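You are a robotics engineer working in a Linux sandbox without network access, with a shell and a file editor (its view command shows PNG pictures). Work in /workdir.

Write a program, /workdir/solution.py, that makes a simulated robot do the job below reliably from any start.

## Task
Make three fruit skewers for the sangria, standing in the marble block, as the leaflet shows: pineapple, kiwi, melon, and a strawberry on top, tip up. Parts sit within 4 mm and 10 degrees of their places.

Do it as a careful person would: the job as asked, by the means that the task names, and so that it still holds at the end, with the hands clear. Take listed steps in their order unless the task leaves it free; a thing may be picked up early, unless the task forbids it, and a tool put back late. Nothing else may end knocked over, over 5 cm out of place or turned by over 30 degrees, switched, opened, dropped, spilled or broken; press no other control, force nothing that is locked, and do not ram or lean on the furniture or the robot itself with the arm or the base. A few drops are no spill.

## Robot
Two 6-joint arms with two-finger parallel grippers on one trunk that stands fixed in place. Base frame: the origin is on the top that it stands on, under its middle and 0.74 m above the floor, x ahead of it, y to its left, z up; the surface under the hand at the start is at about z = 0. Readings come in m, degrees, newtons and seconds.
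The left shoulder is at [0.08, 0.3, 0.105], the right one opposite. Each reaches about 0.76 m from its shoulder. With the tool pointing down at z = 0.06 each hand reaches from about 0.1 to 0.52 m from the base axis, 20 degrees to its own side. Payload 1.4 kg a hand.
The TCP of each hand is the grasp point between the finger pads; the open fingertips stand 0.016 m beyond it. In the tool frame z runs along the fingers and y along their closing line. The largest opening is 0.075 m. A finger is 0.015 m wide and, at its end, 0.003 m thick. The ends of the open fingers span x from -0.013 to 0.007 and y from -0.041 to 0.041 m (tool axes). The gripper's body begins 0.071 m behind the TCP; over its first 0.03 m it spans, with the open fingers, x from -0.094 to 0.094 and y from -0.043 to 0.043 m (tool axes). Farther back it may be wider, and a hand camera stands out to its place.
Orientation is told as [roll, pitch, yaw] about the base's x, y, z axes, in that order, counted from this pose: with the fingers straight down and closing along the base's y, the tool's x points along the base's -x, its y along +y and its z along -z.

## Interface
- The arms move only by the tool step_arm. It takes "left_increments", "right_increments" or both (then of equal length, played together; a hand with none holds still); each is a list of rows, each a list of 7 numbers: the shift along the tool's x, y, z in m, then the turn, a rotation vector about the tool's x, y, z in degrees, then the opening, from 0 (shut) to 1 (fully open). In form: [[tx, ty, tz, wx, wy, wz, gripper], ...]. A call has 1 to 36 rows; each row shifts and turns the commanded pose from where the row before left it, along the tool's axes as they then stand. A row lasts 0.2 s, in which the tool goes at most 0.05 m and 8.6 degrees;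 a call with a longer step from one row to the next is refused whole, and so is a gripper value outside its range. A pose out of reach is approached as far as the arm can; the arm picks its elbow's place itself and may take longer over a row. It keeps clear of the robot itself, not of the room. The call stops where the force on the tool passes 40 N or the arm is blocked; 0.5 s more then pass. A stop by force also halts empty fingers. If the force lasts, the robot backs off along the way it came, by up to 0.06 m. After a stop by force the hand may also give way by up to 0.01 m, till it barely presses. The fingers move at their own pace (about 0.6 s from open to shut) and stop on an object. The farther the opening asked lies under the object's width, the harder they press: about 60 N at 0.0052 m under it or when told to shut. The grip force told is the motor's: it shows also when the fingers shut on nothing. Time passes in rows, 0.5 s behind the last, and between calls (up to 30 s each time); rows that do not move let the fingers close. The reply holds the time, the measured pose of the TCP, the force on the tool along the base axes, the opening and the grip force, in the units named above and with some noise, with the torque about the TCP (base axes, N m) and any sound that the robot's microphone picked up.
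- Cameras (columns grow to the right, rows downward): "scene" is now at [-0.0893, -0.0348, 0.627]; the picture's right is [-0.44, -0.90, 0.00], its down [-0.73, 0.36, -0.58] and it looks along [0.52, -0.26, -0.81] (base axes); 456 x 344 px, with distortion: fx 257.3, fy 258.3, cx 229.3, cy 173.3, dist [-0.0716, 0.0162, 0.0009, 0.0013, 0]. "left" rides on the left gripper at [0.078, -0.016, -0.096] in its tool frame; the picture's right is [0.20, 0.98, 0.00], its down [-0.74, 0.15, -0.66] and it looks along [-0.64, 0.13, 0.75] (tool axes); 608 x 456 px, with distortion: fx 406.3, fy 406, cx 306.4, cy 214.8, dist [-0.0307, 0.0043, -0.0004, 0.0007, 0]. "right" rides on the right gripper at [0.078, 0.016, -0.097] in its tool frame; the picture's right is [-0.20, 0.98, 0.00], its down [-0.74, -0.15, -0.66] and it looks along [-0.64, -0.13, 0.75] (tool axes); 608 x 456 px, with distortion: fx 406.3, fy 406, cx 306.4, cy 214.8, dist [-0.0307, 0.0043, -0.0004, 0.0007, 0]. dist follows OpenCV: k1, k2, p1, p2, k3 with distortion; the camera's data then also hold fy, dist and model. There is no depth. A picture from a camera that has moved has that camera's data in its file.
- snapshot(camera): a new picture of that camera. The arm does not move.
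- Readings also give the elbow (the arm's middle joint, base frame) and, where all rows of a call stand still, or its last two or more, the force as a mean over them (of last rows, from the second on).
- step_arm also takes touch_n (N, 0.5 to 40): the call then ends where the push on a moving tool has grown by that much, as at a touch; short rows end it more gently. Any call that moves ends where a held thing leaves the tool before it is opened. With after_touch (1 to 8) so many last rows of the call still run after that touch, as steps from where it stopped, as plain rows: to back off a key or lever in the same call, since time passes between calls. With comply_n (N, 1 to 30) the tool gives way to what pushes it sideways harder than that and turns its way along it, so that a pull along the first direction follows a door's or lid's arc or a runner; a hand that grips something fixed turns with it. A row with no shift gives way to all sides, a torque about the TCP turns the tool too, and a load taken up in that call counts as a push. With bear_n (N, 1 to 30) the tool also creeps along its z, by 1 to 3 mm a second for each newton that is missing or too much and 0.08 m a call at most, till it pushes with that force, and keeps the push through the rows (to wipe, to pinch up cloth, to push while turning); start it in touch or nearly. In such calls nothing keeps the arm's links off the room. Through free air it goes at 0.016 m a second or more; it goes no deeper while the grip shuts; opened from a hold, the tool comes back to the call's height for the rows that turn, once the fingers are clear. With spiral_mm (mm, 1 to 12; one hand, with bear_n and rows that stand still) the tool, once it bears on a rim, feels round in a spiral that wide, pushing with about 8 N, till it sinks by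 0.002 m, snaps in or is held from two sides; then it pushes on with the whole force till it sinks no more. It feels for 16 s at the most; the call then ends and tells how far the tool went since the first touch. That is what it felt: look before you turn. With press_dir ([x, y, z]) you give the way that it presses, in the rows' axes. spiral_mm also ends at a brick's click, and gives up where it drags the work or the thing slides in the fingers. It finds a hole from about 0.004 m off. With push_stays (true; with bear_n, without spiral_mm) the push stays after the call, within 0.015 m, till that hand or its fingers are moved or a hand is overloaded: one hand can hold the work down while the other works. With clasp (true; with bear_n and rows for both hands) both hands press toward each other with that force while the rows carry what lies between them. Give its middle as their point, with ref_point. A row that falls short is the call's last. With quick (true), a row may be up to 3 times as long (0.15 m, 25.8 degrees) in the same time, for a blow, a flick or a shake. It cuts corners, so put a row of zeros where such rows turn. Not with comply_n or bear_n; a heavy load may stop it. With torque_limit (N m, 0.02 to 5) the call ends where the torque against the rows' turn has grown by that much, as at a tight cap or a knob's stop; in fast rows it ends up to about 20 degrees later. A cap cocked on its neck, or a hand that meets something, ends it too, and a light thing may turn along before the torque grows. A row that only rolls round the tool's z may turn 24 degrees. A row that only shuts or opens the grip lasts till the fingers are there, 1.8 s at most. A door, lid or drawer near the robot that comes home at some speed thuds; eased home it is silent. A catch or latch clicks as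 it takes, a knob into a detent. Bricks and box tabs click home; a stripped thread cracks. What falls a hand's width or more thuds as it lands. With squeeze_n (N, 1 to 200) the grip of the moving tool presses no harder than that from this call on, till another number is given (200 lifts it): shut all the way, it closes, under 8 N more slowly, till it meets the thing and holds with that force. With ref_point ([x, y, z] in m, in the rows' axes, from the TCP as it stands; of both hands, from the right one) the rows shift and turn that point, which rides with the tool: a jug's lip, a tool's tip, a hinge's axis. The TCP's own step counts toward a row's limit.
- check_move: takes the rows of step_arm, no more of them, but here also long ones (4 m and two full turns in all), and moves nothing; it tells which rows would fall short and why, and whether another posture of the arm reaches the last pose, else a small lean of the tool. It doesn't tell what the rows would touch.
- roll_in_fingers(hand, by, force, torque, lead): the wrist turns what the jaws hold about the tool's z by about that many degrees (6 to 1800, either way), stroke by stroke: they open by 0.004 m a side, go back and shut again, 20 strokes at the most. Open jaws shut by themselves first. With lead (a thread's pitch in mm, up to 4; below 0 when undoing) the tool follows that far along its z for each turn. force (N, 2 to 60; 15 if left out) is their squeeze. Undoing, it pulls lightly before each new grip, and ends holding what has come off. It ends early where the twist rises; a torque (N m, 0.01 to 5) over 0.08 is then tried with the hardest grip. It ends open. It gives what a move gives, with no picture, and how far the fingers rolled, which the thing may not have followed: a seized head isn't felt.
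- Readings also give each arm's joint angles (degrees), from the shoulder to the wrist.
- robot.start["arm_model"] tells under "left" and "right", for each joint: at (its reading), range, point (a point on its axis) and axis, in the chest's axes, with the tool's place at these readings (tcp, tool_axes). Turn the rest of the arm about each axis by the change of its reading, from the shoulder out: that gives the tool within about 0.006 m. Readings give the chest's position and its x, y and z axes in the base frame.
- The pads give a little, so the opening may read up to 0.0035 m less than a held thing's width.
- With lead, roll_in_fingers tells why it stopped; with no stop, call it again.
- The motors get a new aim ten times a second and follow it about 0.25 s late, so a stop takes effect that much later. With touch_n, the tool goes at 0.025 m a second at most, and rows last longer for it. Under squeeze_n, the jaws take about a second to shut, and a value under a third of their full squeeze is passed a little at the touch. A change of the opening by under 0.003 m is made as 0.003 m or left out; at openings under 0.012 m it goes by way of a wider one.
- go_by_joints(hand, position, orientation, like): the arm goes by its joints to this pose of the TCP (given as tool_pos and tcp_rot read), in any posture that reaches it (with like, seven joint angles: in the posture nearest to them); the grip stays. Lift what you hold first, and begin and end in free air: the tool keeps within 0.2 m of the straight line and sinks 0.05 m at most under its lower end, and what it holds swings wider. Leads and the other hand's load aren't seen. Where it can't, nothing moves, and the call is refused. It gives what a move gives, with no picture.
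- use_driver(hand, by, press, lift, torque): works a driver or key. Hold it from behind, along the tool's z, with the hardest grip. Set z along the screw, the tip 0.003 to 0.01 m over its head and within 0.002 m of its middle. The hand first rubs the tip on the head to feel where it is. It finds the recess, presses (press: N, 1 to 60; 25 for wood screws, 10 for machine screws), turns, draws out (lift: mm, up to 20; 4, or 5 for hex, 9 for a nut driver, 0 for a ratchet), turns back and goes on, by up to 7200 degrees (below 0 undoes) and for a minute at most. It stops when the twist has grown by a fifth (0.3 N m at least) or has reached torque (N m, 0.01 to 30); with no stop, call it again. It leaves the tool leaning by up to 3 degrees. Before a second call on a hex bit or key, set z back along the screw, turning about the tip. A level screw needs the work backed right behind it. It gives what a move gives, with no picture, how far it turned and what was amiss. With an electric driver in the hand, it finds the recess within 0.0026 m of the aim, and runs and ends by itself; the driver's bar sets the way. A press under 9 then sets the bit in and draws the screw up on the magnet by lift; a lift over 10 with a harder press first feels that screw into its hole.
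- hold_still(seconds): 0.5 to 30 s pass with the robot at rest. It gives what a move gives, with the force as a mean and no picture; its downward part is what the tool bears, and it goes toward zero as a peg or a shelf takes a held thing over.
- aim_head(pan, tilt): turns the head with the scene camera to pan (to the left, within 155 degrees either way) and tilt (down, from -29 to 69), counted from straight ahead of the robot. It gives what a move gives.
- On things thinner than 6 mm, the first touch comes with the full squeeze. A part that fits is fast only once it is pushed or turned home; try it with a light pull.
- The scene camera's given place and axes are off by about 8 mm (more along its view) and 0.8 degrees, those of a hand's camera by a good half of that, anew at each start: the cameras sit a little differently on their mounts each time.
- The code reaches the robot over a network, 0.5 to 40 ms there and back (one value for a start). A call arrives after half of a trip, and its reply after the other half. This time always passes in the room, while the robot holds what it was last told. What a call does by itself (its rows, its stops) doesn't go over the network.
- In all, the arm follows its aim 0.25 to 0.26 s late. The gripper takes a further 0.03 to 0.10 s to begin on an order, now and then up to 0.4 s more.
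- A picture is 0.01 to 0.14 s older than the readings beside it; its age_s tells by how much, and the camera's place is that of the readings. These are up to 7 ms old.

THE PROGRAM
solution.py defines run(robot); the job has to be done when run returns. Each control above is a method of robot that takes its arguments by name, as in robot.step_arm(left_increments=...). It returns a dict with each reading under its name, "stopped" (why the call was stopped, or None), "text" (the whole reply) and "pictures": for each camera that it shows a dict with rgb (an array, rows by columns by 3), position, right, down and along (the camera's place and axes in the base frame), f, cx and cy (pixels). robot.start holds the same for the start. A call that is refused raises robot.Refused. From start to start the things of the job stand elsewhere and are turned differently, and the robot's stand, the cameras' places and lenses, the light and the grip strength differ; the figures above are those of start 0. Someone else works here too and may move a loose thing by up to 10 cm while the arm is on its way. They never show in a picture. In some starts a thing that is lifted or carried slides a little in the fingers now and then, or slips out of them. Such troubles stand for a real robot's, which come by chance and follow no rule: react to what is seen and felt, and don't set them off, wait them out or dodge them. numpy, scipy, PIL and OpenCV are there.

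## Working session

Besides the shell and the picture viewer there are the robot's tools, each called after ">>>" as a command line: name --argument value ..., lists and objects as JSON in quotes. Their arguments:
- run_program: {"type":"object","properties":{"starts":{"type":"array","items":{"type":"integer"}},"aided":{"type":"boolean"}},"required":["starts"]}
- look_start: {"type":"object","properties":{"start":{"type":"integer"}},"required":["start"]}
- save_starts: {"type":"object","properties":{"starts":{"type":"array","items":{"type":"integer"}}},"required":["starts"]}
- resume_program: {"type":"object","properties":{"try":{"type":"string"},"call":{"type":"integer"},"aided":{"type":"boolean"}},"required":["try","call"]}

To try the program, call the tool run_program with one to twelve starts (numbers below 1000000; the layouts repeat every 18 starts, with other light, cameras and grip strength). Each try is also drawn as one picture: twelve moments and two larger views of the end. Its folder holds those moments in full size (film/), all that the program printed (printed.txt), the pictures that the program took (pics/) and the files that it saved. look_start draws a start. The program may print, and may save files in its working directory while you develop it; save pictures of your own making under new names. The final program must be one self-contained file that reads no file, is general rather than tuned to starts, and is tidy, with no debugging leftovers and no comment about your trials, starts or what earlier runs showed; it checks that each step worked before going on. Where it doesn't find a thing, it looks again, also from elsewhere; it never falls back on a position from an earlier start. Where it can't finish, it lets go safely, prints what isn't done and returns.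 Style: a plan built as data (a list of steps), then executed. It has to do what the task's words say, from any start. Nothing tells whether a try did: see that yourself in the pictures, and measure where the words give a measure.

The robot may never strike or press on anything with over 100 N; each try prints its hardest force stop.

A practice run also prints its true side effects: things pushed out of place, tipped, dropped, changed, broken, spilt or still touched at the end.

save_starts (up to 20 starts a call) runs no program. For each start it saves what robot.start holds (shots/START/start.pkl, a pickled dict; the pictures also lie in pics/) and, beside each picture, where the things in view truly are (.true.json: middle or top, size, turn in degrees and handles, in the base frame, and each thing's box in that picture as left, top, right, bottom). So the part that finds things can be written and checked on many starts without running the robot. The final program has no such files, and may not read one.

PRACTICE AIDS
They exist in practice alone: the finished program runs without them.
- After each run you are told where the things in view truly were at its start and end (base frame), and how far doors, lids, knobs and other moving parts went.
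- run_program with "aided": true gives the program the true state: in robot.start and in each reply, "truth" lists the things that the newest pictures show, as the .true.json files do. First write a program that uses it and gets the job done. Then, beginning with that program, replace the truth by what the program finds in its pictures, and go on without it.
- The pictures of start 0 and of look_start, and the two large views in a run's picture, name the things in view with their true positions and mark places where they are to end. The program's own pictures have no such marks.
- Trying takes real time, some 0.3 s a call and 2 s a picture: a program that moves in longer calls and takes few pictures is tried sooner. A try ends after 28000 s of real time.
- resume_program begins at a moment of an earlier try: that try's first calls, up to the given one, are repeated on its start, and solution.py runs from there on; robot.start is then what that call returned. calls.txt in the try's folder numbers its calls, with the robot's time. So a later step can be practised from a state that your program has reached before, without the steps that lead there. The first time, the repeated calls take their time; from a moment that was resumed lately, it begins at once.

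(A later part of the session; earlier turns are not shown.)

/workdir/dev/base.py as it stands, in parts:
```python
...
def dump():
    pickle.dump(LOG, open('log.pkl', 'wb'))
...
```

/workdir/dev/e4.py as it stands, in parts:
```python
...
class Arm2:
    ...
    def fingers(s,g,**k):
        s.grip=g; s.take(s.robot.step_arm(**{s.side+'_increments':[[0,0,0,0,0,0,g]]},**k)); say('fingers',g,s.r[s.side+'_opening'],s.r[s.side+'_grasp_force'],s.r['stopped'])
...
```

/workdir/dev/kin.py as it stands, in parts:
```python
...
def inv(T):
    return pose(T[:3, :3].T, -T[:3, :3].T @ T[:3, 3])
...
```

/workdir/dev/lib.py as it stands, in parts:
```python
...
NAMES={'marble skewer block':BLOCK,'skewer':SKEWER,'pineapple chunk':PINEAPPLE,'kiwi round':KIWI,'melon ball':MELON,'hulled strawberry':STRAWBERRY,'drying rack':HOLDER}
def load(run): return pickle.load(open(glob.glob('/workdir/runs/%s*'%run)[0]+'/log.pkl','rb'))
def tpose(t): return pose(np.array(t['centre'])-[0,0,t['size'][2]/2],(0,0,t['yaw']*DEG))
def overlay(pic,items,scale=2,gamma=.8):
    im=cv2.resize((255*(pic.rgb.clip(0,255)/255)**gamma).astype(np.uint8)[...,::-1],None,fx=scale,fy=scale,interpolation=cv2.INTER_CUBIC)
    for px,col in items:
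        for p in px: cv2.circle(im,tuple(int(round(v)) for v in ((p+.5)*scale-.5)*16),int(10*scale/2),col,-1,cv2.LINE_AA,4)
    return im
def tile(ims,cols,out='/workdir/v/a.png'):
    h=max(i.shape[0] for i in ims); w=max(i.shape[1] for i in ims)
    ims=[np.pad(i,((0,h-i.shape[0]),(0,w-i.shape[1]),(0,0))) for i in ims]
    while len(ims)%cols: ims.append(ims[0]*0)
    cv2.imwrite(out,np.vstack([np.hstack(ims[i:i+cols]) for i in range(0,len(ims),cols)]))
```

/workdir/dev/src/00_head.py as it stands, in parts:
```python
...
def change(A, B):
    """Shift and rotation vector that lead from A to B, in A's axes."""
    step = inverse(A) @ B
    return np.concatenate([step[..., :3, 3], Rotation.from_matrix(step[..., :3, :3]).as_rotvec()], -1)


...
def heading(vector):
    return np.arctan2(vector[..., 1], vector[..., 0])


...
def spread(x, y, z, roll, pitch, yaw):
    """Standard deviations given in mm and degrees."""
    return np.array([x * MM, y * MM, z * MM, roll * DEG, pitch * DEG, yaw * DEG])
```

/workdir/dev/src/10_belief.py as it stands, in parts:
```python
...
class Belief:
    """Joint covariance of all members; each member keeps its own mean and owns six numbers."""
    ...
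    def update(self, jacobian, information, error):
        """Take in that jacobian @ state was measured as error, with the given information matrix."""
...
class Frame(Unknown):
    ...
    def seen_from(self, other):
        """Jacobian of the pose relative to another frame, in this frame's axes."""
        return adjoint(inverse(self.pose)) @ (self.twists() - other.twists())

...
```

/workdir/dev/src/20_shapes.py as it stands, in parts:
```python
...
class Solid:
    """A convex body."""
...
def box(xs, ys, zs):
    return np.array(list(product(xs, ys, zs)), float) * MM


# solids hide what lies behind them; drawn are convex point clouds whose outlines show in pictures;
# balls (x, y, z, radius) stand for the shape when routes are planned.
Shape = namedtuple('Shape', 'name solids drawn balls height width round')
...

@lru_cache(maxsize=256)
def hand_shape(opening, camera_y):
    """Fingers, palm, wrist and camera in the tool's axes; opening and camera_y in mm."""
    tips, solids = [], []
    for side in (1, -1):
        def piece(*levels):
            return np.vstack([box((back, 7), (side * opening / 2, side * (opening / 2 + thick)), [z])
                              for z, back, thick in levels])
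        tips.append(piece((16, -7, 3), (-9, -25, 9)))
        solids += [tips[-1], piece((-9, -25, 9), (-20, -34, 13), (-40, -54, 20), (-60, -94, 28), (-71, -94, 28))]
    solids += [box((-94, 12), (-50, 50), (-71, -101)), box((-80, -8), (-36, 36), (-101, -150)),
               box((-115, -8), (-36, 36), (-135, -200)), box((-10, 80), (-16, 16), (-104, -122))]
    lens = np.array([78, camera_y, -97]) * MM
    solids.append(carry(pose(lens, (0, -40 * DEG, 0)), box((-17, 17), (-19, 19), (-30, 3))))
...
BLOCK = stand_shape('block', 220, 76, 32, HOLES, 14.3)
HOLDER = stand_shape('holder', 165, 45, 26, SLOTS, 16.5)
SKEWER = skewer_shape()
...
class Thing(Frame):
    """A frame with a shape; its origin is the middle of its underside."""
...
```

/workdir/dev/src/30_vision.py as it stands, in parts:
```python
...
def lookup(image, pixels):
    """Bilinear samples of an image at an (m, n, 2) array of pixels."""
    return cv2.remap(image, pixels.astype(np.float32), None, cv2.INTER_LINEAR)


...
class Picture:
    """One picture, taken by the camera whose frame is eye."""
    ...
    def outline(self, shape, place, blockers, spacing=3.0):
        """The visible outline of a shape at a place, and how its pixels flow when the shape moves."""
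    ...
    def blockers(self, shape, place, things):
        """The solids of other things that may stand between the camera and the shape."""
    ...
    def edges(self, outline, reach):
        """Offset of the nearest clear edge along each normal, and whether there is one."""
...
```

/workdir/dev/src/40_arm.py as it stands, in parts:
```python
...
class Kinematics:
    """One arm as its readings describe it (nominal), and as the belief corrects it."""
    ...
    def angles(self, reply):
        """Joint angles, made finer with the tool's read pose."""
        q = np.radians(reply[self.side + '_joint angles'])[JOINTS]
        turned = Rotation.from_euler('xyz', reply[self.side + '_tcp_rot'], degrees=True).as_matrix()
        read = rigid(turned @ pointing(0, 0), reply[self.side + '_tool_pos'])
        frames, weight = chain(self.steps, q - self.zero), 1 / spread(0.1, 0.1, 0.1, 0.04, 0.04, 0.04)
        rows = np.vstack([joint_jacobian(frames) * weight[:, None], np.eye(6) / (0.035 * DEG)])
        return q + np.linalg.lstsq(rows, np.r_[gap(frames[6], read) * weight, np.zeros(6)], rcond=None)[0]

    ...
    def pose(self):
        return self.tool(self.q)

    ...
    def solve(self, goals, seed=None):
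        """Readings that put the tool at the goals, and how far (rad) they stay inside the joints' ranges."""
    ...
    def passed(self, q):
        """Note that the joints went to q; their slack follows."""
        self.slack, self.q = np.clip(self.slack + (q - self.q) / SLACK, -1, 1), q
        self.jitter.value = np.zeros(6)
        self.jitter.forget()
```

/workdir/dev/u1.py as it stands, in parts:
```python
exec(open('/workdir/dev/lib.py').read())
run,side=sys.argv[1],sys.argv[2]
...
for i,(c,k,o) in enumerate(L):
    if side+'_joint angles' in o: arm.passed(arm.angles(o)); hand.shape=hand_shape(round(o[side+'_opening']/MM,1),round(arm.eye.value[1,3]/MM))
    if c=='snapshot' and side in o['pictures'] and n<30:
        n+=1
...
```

View /workdir/v/a.png

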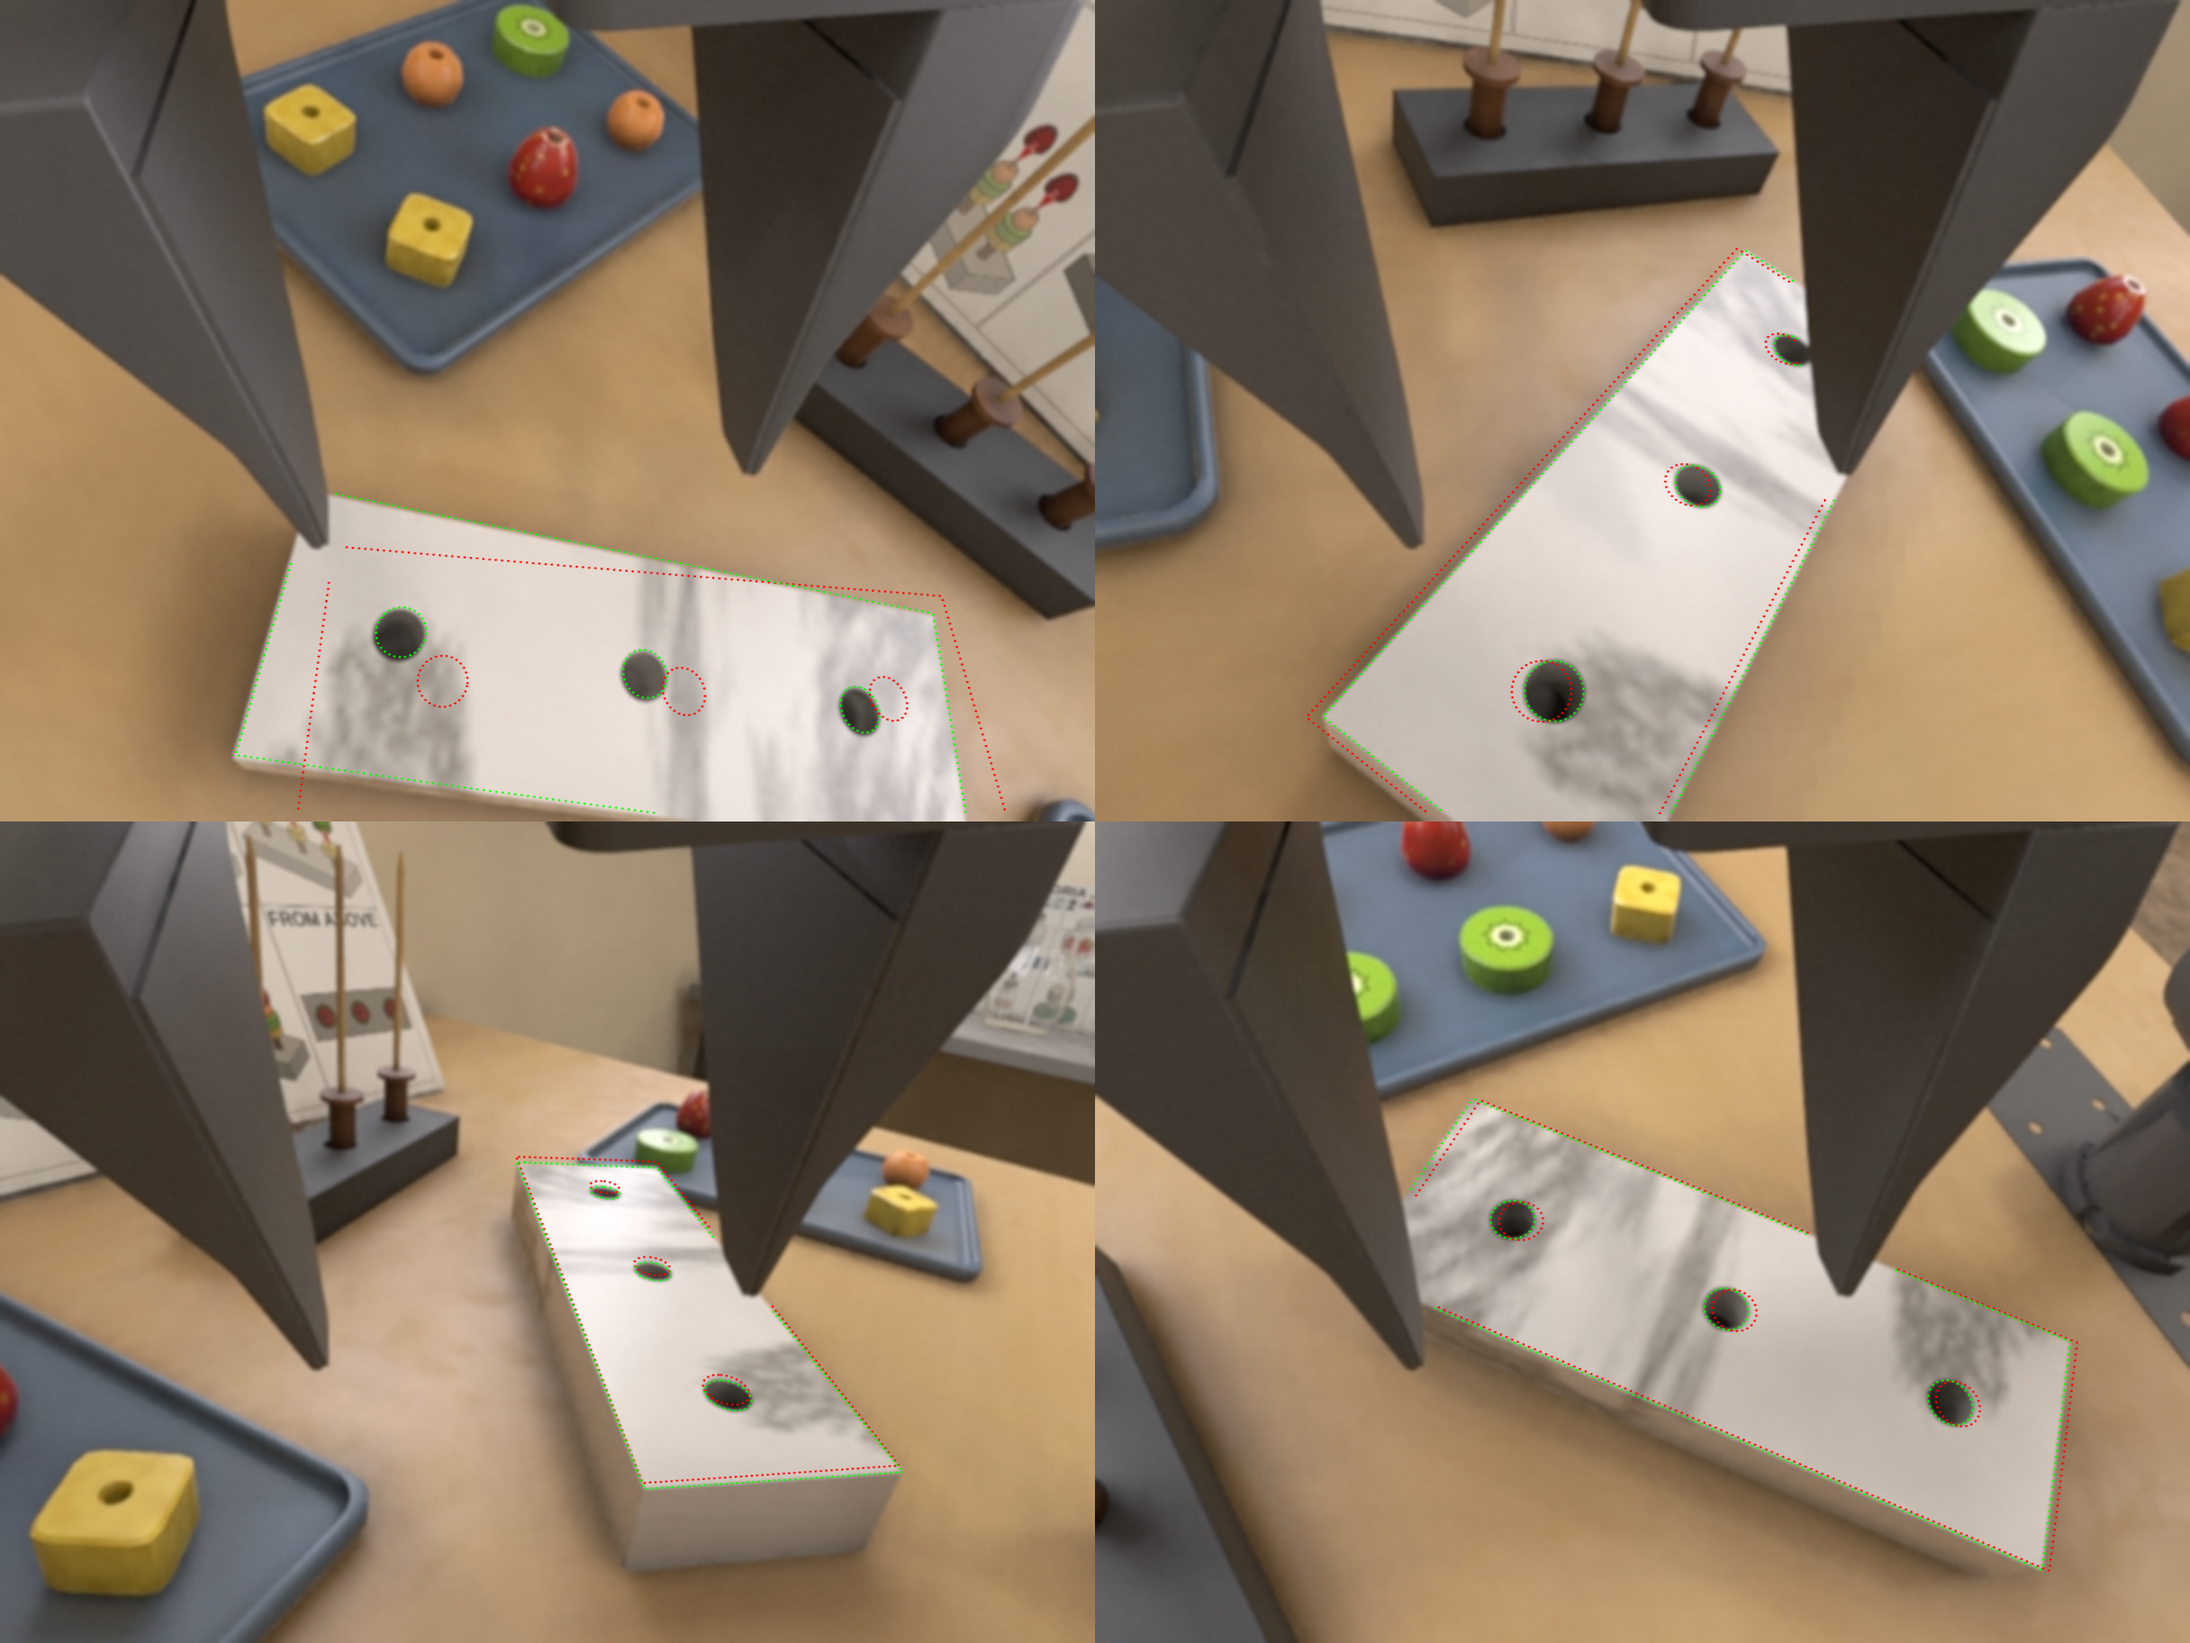

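```bash
cd /workdir; cat > dev/u2.py <<'E'
exec(open('/workdir/dev/lib.py').read())
out=[]
for run,side in(('005_start8','right'),('005_start3','right'),('005_start3','left'),('005_start13','right')):
    L=load(run); bel=Belief(); arm=Kinematics(bel,L[0][2],side); rng=np.random.default_rng(0)
    hand=Thing(bel,None,np.eye(4),spread(.3,.3,.3,.2,.2,.2),arm)
    b=[t for t in L[-1][2]['truth']+L[-3][2]['truth'] if 'block' in t['name']][0]
    block=Thing(bel,BLOCK,tpose(b),spread(8,8,.1,.05,.05,2)); n=0; pics=[]; m0=arm.eye.value.copy()
    for i,(c,k,o) in enumerate(L):
        if side+'_joint angles' in o: arm.passed(arm.angles(o)); op=o[side+'_opening']; hand.shape=hand_shape(round(op/MM,1),round(arm.eye.value[1,3]/MM))
        if c=='snapshot' and side in o['pictures']:
            n+=1; pics.append((op,o['pictures'][side]))
            if n==1 or n>30: continue
            pic=Picture(o['pictures'][side],arm.eye); th=block
            J=th.seen_from(arm.eye); cov=J@bel.cov@J.T
            f=pic.fit(th.shape,th.pose,cov*2,[hand],rng)
            if f and f.share>.7: bel.update(J,*f.information)
            else: print('miss',n)
    print(run,side,change(m0,arm.eye.value)/spread(1,1,1,1,1,1),np.sqrt(np.diag(bel.cov)[arm.eye.slot])/spread(1,1,1,1,1,1),[p[0] for p in pics[29:]])
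    st=np.array([p['rgb'] for op,p in pics[:30]],np.float32)
    out.append((arm.eye.value,bel.cov[arm.eye.slot,arm.eye.slot],[(pics[5][0],{**pics[5][1],'rgb':st.mean(0)})]+pics[30:]))
pickle.dump(out,open('/workdir/dev/fingers.pkl','wb'))
ims=[]
for M,_,P in out:
    e=namedtuple('E','pose')(M); op,p=P[0]; pic=Picture(p,e); sh=hand_shape(round(op/MM,1),16)
    sh=sh._replace(solids=sh.solids[:5],drawn=[s.points for s in sh.solids[:5]])
    ims.append(overlay(pic,[(pic.outline(sh,np.eye(4),[]).pixels,(0,255,0))],1.7,.6)[::-1,::-1][:560])
tile(ims,2)
E
python3 dev/u2.py
```

```text
005_start8 right [-0.59 -3.73  2.5  -0.13  0.23  0.06] [0.83 0.37 0.39 0.03 0.25 0.29] [0.075, 0.045, 0.0229, 0.0]
005_start3 right [-0.72  1.73  4.51  0.19 -0.   -0.14] [0.8  0.38 0.46 0.03 0.25 0.29] [0.0751, 0.0451, 0.023, 0.0]
005_start3 left [-5.21  5.33 -1.45 -0.53  0.31  0.52] [0.8  0.38 0.4  0.03 0.25 0.28] [0.0751, 0.0451, 0.023, 0.0]
005_start13 right [ 0.8   1.94 -5.79 -0.61  0.19  0.09] [0.83 0.37 0.4  0.03 0.25 0.28] [0.0749, 0.045, 0.0221, 0.0]
```

View /workdir/v/a.png

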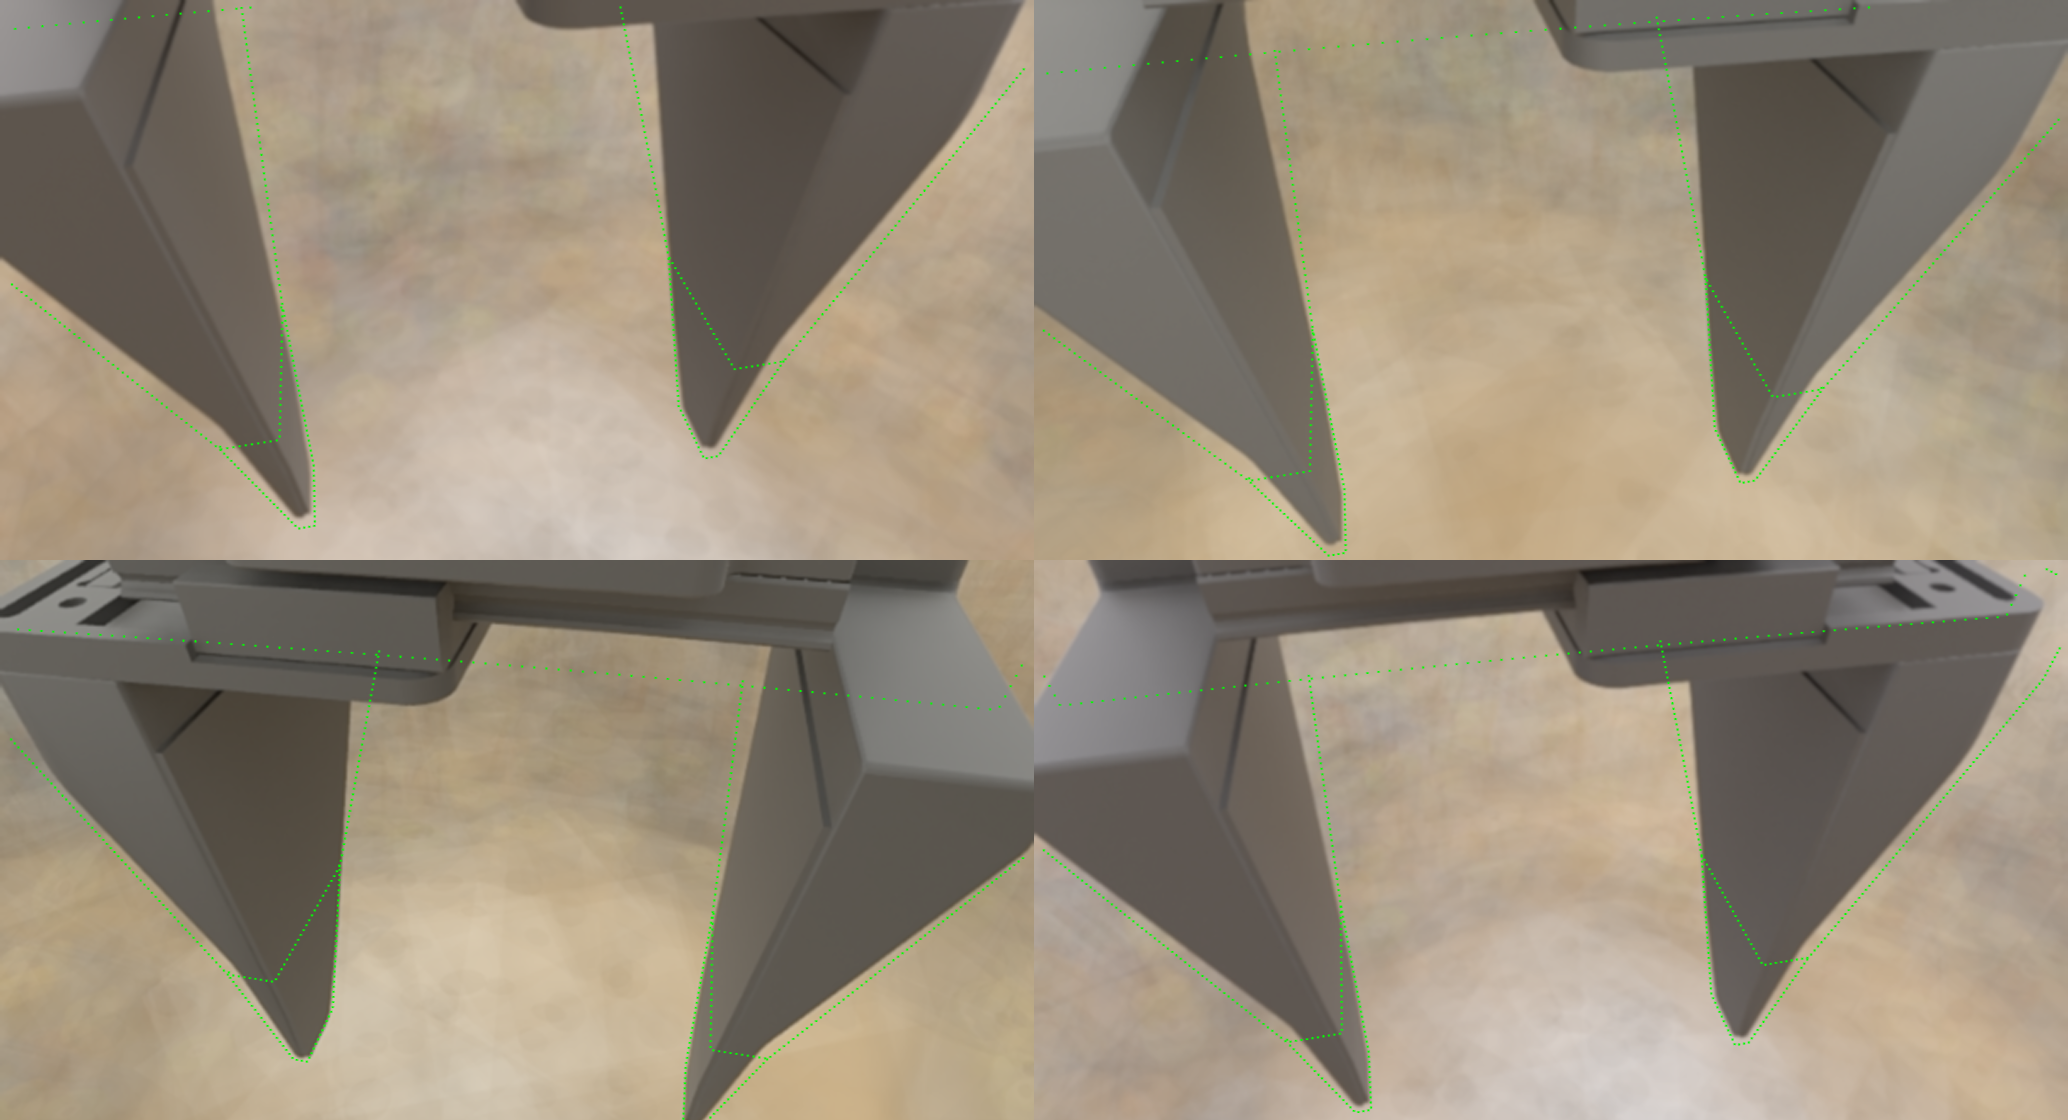

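```bash
cd /workdir; cat > dev/u3.py <<'E'
exec(open('/workdir/dev/lib.py').read())
from scipy.optimize import least_squares
D=pickle.load(open('/workdir/dev/fingers.pkl','rb')); E=namedtuple('E','pose')
def shape(p,op):
    zt,ft,bt,tt,zk,bk,tk,bu,tu,gapo=p; S=[]
    for s in(1,-1):
        def piece(*lv): return np.vstack([box((b,f),(s*(op/2+gapo),s*(op/2+gapo+t)),[z]) for z,f,b,t in lv])
        S+=[piece((zt,ft,bt,tt),(zk,ft,bk,tk)),piece((zk,ft,bk,tk),(-40,ft,bu,tu))]
    return Shape('hand',[Solid(x) for x in S],S,None,0,0,False)
p=np.array([15,6,-7,2.3,-10,-25,8,-50,19,0.]); p0=p.copy(); X=np.zeros((4,6))
pics=[[(op/MM,Picture(pp,None)) for op,pp in P[:1]+P[2:4]] for M,C,P in D]
def pts(p,x,k,j):
    op,pic=pics[k][j]; pic.eye=E(D[k][0]@pose(x[:3],x[3:])); return pic,pic.outline(shape(p,op),np.eye(4),[])
from scipy.spatial import cKDTree
for it,reach in enumerate((7,5,4,3,2.5)):
    obs=[]
    for k in range(4):
        for j in range(3):
            pic,o=pts(p,X[k],k,j); off,ok=pic.edges(o,reach); m=o.pixels+off[:,None]*o.normals
            ok&=(lookup(pic.light,(m+3*o.normals)[None])[0]>lookup(pic.light,(m-3*o.normals)[None])[0]+25)&(m[:,1]<330)
            obs.append((k,j,m[ok],o.normals[ok]))
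    def res(v):
        r=[]
        for k,j,m,n in obs:
            pic,o=pts(v[:10],v[10+6*k:16+6*k]*1e-3,k,j); i=cKDTree(np.c_[o.pixels,o.normals*5]).query(np.c_[m,n*5])[1]
            r.append(((m-o.pixels[i])*o.normals[i]).sum(1))
        return np.concatenate(r)
    v=np.r_[p,X.ravel()*1e3]; r0=res(v); J=np.array([(res(v+.05*e)-res(v-.05*e))/.1 for e in np.eye(len(v))]).T
    from scipy.linalg import block_diag
    Pi=block_diag(np.diag(1/np.array([.7,.7,2,2,4,5,5,8,8,.3])**2),*[np.linalg.inv(C*1e6) for M,C,P in D]); d=np.zeros(len(v))
    for _ in range(5):
        w=1/(1+((r0+J@d)/(reach/4))**2)/4; d=np.linalg.solve(J.T*w@J+Pi,-J.T*w@r0-Pi@(v-np.r_[p0,np.zeros(24)]))
    v+=d; p=v[:10]; X=v[10:].reshape(4,6)*1e-3; print(p,np.median(abs(res(v))),len(r0))
print(X*1e3)
ims=[]
for k,j in((0,0),(1,1),(2,1),(3,2)):
    pic,o=pts(p,X[k],k,j); ims.append(overlay(pic,[(o.pixels,(0,255,0))],1.7,.6)[::-1,::-1][:560])
tile(ims,2)
E
python3 dev/u3.py
```

```text
[ 15.01   6.32  -6.81   2.34 -10.36 -25.73   6.65 -47.21  18.78   0.17] 0.4656863535691254 1825
[ 15.02   6.23  -6.9    2.39 -10.4  -26.32   6.6  -42.37  18.79   0.24] 0.43697489323940863 1806
[ 15.18   6.2   -6.89   2.45 -10.17 -26.35   6.56 -40.37  18.85   0.25] 0.40211798858295456 1779
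[ 15.33   5.97  -7.03   2.58 -10.22 -26.42   6.74 -40.48  19.07   0.28] 0.340857864363786 1622
[ 15.31   5.92  -6.95   2.64 -10.31 -26.4    6.86 -39.2   19.11   0.26] 0.309826938736409 1529
[[-0.73 -0.53  0.61 -0.04  3.3  -3.7 ]
 [-0.98 -0.35  0.36 -0.22  5.21 -5.9 ]
 [ 0.07  1.16 -0.98  0.63  0.03 -0.36]
 [ 0.03  0.17 -0.08  0.25 -0.3   0.49]]
```

View /workdir/v/a.png

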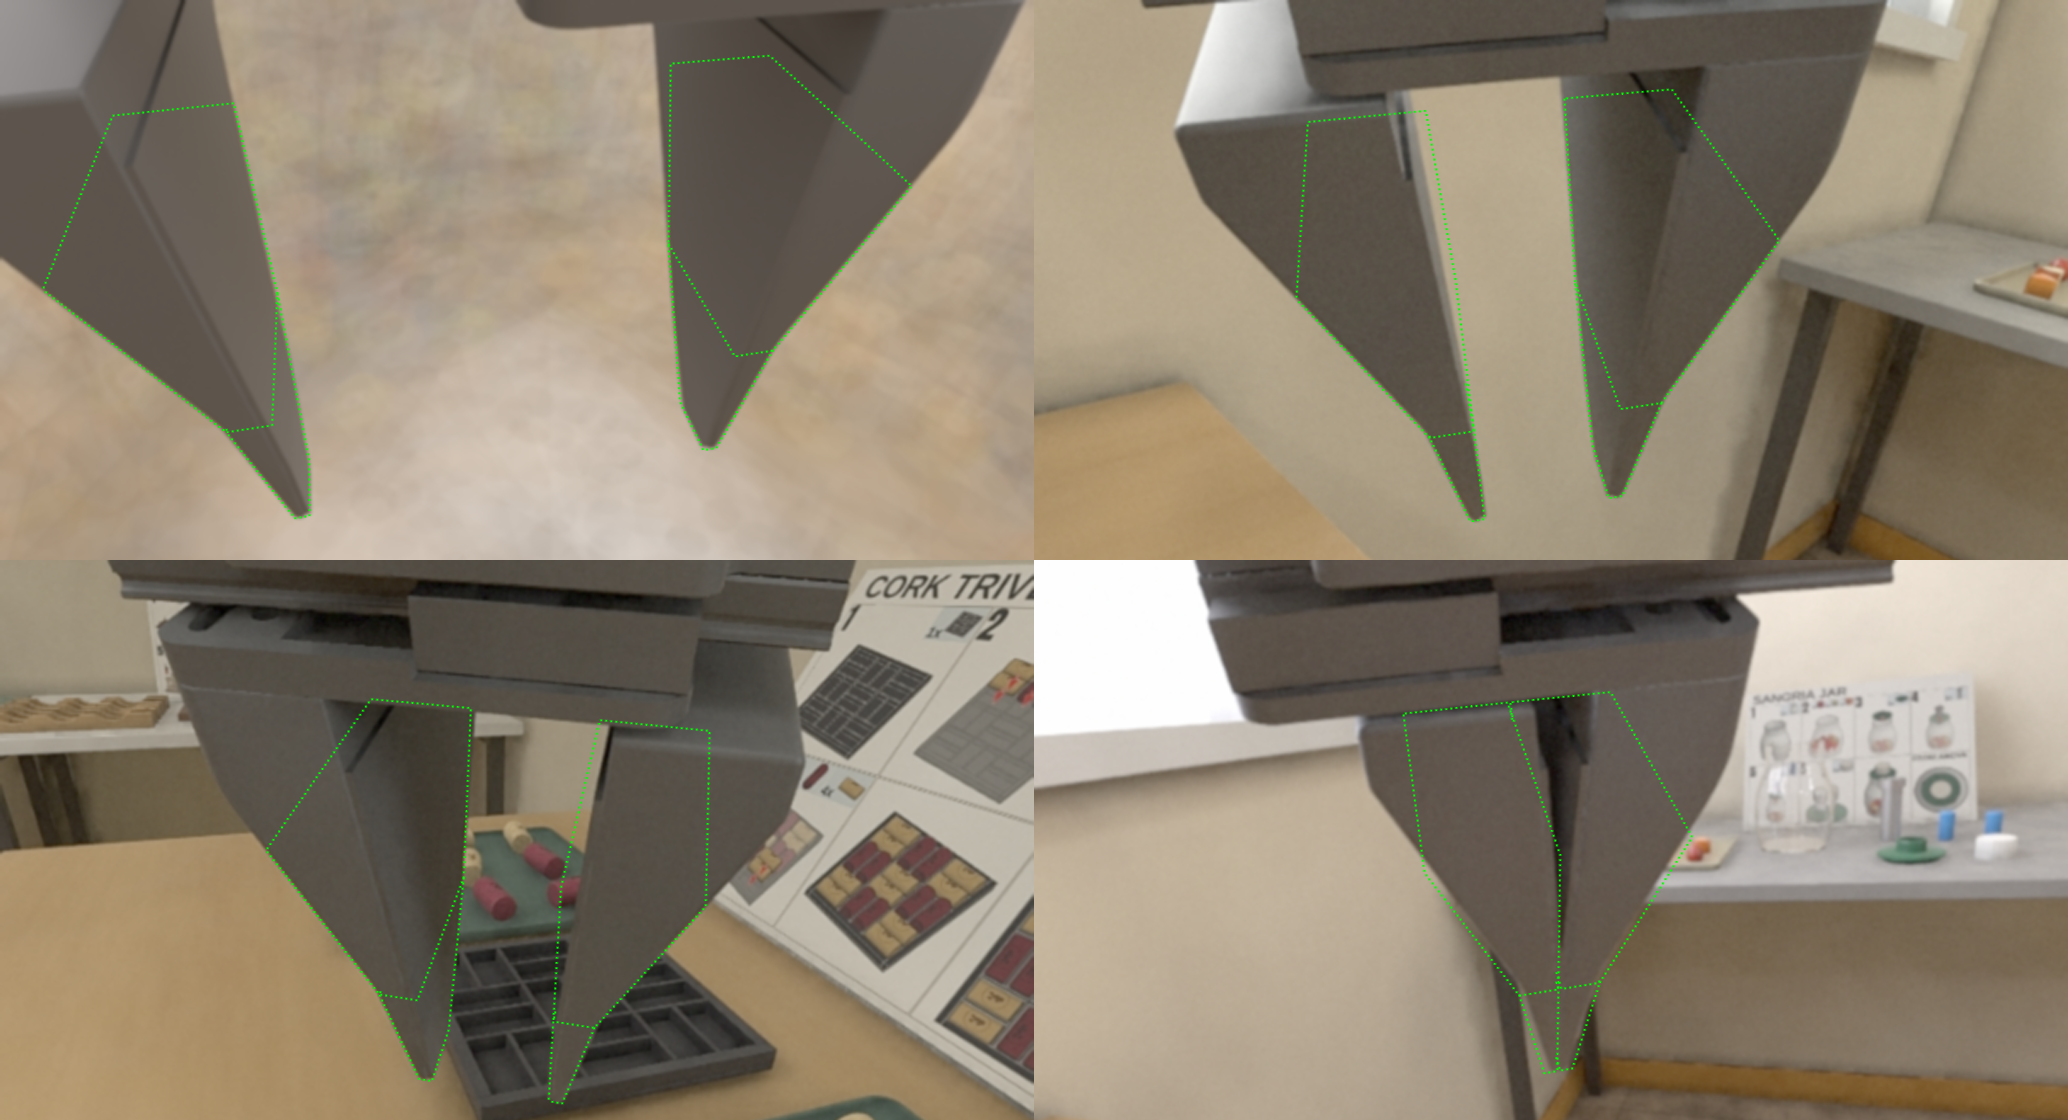

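```bash
cd /workdir; python3 - <<'E'
s=open('dev/u3.py').read()
s=s.replace("zt,ft,bt,tt,zk,bk,tk,bu,tu,gapo=p","zt,ft,bt,tt,zk,bk,tk,bu,tu,gapo,gk,gu=p")
s=s.replace("(s*(op/2+gapo),s*(op/2+gapo+t)),[z]) for z,f,b,t in lv","(s*(op/2+g),s*(op/2+t)),[z]) for z,f,b,t,g in lv")
s=s.replace("S+=[piece((zt,ft,bt,tt),(zk,ft,bk,tk)),piece((zk,ft,bk,tk),(-40,ft,bu,tu))]","S+=[piece((zt,ft,bt,tt,gapo),(zk,ft,bk,tk,gk)),piece((zk,ft,bk,tk,gk),(-40,ft,bu,tu,gu))]")
s=s.replace("p=np.array([15,6,-7,2.3,-10,-25,8,-50,19,0.])","p=np.array([15.5,6.5,-7,2.6,-10,-26,7,-50,19,0.,.7,1.5])").replace("P[:1]+P[2:4]","P[:3]")
s=s.replace("v[:10]","v[:12]").replace("10+6*k:16+6*k","12+6*k:18+6*k").replace("v[10:]","v[12:]").replace("8,8,.3]","8,8,.3,2,3]")
s=s.replace("((0,0),(1,1),(2,1),(3,2))","((0,0),(1,2),(2,2),(3,1))")
open('dev/u3.py','w').write(s)
E
python3 dev/u3.py
```

```text
[ 14.82   5.92  -6.12   3.09  -9.43 -27.37   6.84 -49.98  19.29  -0.01   0.66   1.94] 0.315951445651507 2394
[ 14.94   5.95  -6.03   3.    -9.63 -27.23   6.92 -52.55  19.36  -0.05   0.58   2.44] 0.28596844025310436 2386
[ 15.05   5.99  -5.99   2.97  -9.73 -27.25   6.95 -52.59  19.37  -0.05   0.57   2.46] 0.2765042579150579 2369
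[ 15.05   5.97  -6.08   2.94 -10.28 -27.82   7.11 -52.64  19.38  -0.02   0.59   2.56] 0.24381117161957264 2345
[ 15.08   5.97  -6.19   2.93 -10.39 -27.85   7.16 -53.19  19.39  -0.01   0.6    2.65] 0.24622027841712946 2342
[[-0.66 -0.64  0.74 -0.02  2.8  -3.14]
 [-0.74 -0.43  0.31 -0.4   3.78 -4.32]
 [ 0.11  1.04 -0.82  0.62 -0.24 -0.12]
 [ 0.13  0.05  0.07  0.26 -0.94  1.17]]
```

```bash
cd /workdir; python3 - <<'E'
s=open('dev/src/20_shapes.py').read()
a=s.index('@lru_cache'); b=s.index('BORE = ')
s=s[:a]+'''@lru_cache(maxsize=256)
def hand_shape(opening):
    """Fingers (opening in mm) and palm, in the tool's axes; the fingertips are drawn."""
    levels = [(15.1, -6.2, 0, 2.9), (-10.4, -27.8, 0.6, 7.2), (-55, -68, 3.7, 26), (-71, -94, 4, 29)]
    tips, solids = [], [box((-94, 12), (-50, 50), (-71, -101)), box((-6, 10), (-66, 66), (-64, -71))]
    for side in (1, -1):
        cuts = [box((back, 6), side * (opening / 2 + np.array(faces)), [z]) for z, back, *faces in levels]
        solids += [np.vstack(cuts[:2]), np.vstack(cuts[1:])]
        tips.append(np.vstack([*cuts[:2], (cuts[1] + cuts[2]).mean(0) / 2]))
    return Shape('hand', [Solid(points) for points in solids], tips, None, 0, 0, False)


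'''+s[b:]
open('dev/src/20_shapes.py','w').write(s)
E
cat > dev/u4.py <<'E'
exec(open('/workdir/dev/lib.py').read())
obs=[]; ims=[]
for run,side in(('005_start8','right'),('005_start3','right'),('005_start3','left'),('005_start13','right')):
    L=load(run); bel=Belief(); arm=Kinematics(bel,L[0][2],side); rng=np.random.default_rng(0)
    hand=Thing(bel,None,np.eye(4),spread(.3,.3,.3,.2,.2,.2),arm); things=[]; seen=[]
    for c,k,o in L[::-1]:
        for t in o.get('truth',[]):
            if t['name'] in NAMES and not any(u['name']==t['name'] and (norm(np.subtract(u['centre'],t['centre']))<.02 or 'block' in t['name']) for u in seen):
                seen.append(t); sh=NAMES[t['name']]
                things.append(Thing(bel,sh,tpose(t),spread(.5,.5,.1,*([.2,.2] if sh is SKEWER else [.05,.05]),0 if sh.round else .5)))
    sk=[t for t in things if t.shape is SKEWER]; d=sk[0].value[:3,3]-sk[2].value[:3,3]; things=[t for t in things if t.shape is not HOLDER]
    things.append(Thing(bel,HOLDER,pose(np.mean([s.value[:3,3] for s in sk],0)*[1,1,0],(0,0,heading(d))),spread(1,1,.1,.05,.05,1)))
    things.sort(key=lambda t:t.shape is not BLOCK); n=0; bad=0; tot=0
    for i,(c,k,o) in enumerate(L):
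        if side+'_joint angles' in o: arm.passed(arm.angles(o)); hand.shape=hand_shape(round(o[side+'_opening']/MM,1))
        if c=='snapshot' and side in o['pictures']:
            n+=1
            if n==1 or n>30: continue
            pic=Picture(o['pictures'][side],arm.eye); it=[]
            for th in ([hand] if n<4 else [])+things:
                J=th.seen_from(arm.eye); cov=J@bel.cov@J.T; oth=[x for x in things+[hand] if x is not th]
                if norm(th.pose[:3,3]-arm.eye.pose[:3,3])>.42: continue
                bl=pic.blockers(th.shape,th.pose,oth)
                f=pic.fit(th.shape,th.pose,cov*2,oth,rng)
                if f is None: continue
                A,e=f.information; m=e@np.linalg.solve(np.eye(6)+A@cov,A@e); tot+=1
                if n>6 and th is not hand: obs.append((th.shape.name,o['pictures'][side],arm.eye.pose,th.pose,cov,bl))
                if f.share>.5 and m<30 and th.shape is not HOLDER: bel.update(J,A,e)
                else: bad+=1; print(n,th.shape.name,'%.2f %d %.1f paint %.2f'%(f.share,f.edges,m,f.paint),end='; ')
                it.append((pic.outline(th.shape,th.pose,bl).pixels,(0,255,0)))
            if n in(12,) : ims.append(overlay(pic,it,1.7)[::-1,::-1])
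    print('\n',run,side,bad,tot)
pickle.dump(obs,open('/tmp/obs.pkl','wb')); tile(ims,2)
E
time python3 dev/u4.py
```

```text
2 holder 0.49 65 19.3 paint 1.00; 3 holder 0.52 78 33.1 paint 1.00; 4 holder 0.63 43 24.2 paint 1.00; 5 holder 0.86 74 21.5 paint 1.00; 6 holder 0.52 51 24.2 paint 1.00; 7 holder 0.65 49 23.5 paint 1.00; 8 holder 0.41 49 27.5 paint 1.00; 9 holder 0.76 80 28.6 paint 1.00; 10 holder 0.51 45 27.3 paint 1.00; 11 holder 0.45 44 21.7 paint 1.00; 12 holder 0.76 99 24.9 paint 1.00; 16 holder 0.51 66 25.7 paint 1.00; 17 holder 0.71 62 30.3 paint 1.00; 18 holder 0.56 54 24.1 paint 1.00; 19 holder 0.58 49 24.9 paint 1.00; 20 holder 0.51 53 24.7 paint 1.00; 21 holder 0.49 88 25.3 paint 1.00; 22 holder 0.42 59 22.2 paint 1.00; 23 holder 0.44 68 21.7 paint 1.00; 24 holder 0.51 49 22.8 paint 1.00; 26 holder 0.72 84 43.8 paint 1.00; 27 holder 0.50 80 24.9 paint 1.00; 28 holder 0.61 65 25.5 paint 1.00; 29 holder 0.51 74 29.7 paint 1.00; 30 holder 0.37 49 20.2 paint 1.00; 
 005_start8 right 25 162
4 holder 0.56 65 34.2 paint 1.00; 7 holder 0.61 34 20.7 paint 1.00; 8 holder 0.83 34 24.5 paint 1.00; 9 holder 0.82 32 23.6 paint 1.00; 10 holder 0.65 46 35.4 paint 1.00; 12 holder 0.58 56 29.0 paint 1.00; 13 holder 0.43 36 18.2 paint 1.00; 14 holder 0.95 21 17.2 paint 1.00; 15 holder 0.35 31 7.4 paint 1.00; 16 holder 0.64 42 25.5 paint 1.00; 17 holder 0.79 63 33.1 paint 1.00; 20 holder 0.56 27 22.7 paint 1.00; 22 holder 0.71 55 34.2 paint 1.00; 24 holder 0.69 90 36.1 paint 1.00; 
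 005_start3 right 14 84
2 holder 0.65 47 24.8 paint 1.00; 6 holder 0.74 52 31.0 paint 1.00; 7 holder 0.58 55 27.4 paint 1.00; 9 holder 0.63 87 27.9 paint 1.00; 11 holder 0.54 95 27.5 paint 1.00; 14 holder 0.53 67 26.8 paint 1.00; 15 holder 0.69 40 28.3 paint 1.00; 16 holder 0.63 44 31.1 paint 1.00; 18 holder 0.52 67 23.2 paint 1.00; 19 holder 0.51 59 25.6 paint 1.00; 23 holder 0.74 54 28.3 paint 1.00; 25 holder 0.76 32 20.4 paint 1.00; 26 holder 0.58 38 17.3 paint 1.00; 30 holder 0.63 54 27.5 paint 1.00; 
 005_start3 left 14 80
2 holder 0.41 66 28.0 paint 1.00; 3 holder 0.65 99 53.7 paint 1.00; 5 holder 0.62 74 30.1 paint 1.00; 6 holder 0.54 73 32.9 paint 1.00; 7 holder 0.65 39 26.2 paint 1.00; 8 holder 0.68 89 27.3 paint 1.00; 9 holder 0.53 51 27.3 paint 1.00; 10 holder 0.78 43 28.2 paint 1.00; 11 holder 0.36 41 26.9 paint 1.00; 12 skewer 0.82 27 33.0 paint 1.00; 12 holder 0.57 82 32.8 paint 1.00; 13 holder 0.51 46 20.5 paint 1.00; 14 holder 0.46 59 27.6 paint 1.00; 15 holder 0.54 68 29.9 paint 1.00; 16 holder 0.77 50 29.0 paint 1.00; 17 holder 0.72 98 27.0 paint 1.00; 18 holder 0.49 79 29.4 paint 1.00; 19 holder 0.54 52 25.2 paint 1.00; 20 holder 0.51 75 27.7 paint 1.00; 21 holder 0.64 45 27.5 paint 1.00; 22 holder 0.58 53 27.8 paint 1.00; 23 holder 0.49 79 33.2 paint 1.00; 24 holder 0.44 48 29.3 paint 1.00; 25 holder 0.48 68 25.9 paint 1.00; 26 holder 0.51 56 27.0 paint 1.00; 27 holder 0.50 79 30.1 paint 1.00; 28 holder 0.64 54 26.5 paint 1.00; 29 holder 0.52 72 31.6 paint 1.00; 
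 005_start13 right 28 129
real	0m39.189s
user	0m57.118s
sys	0m4.111s
```

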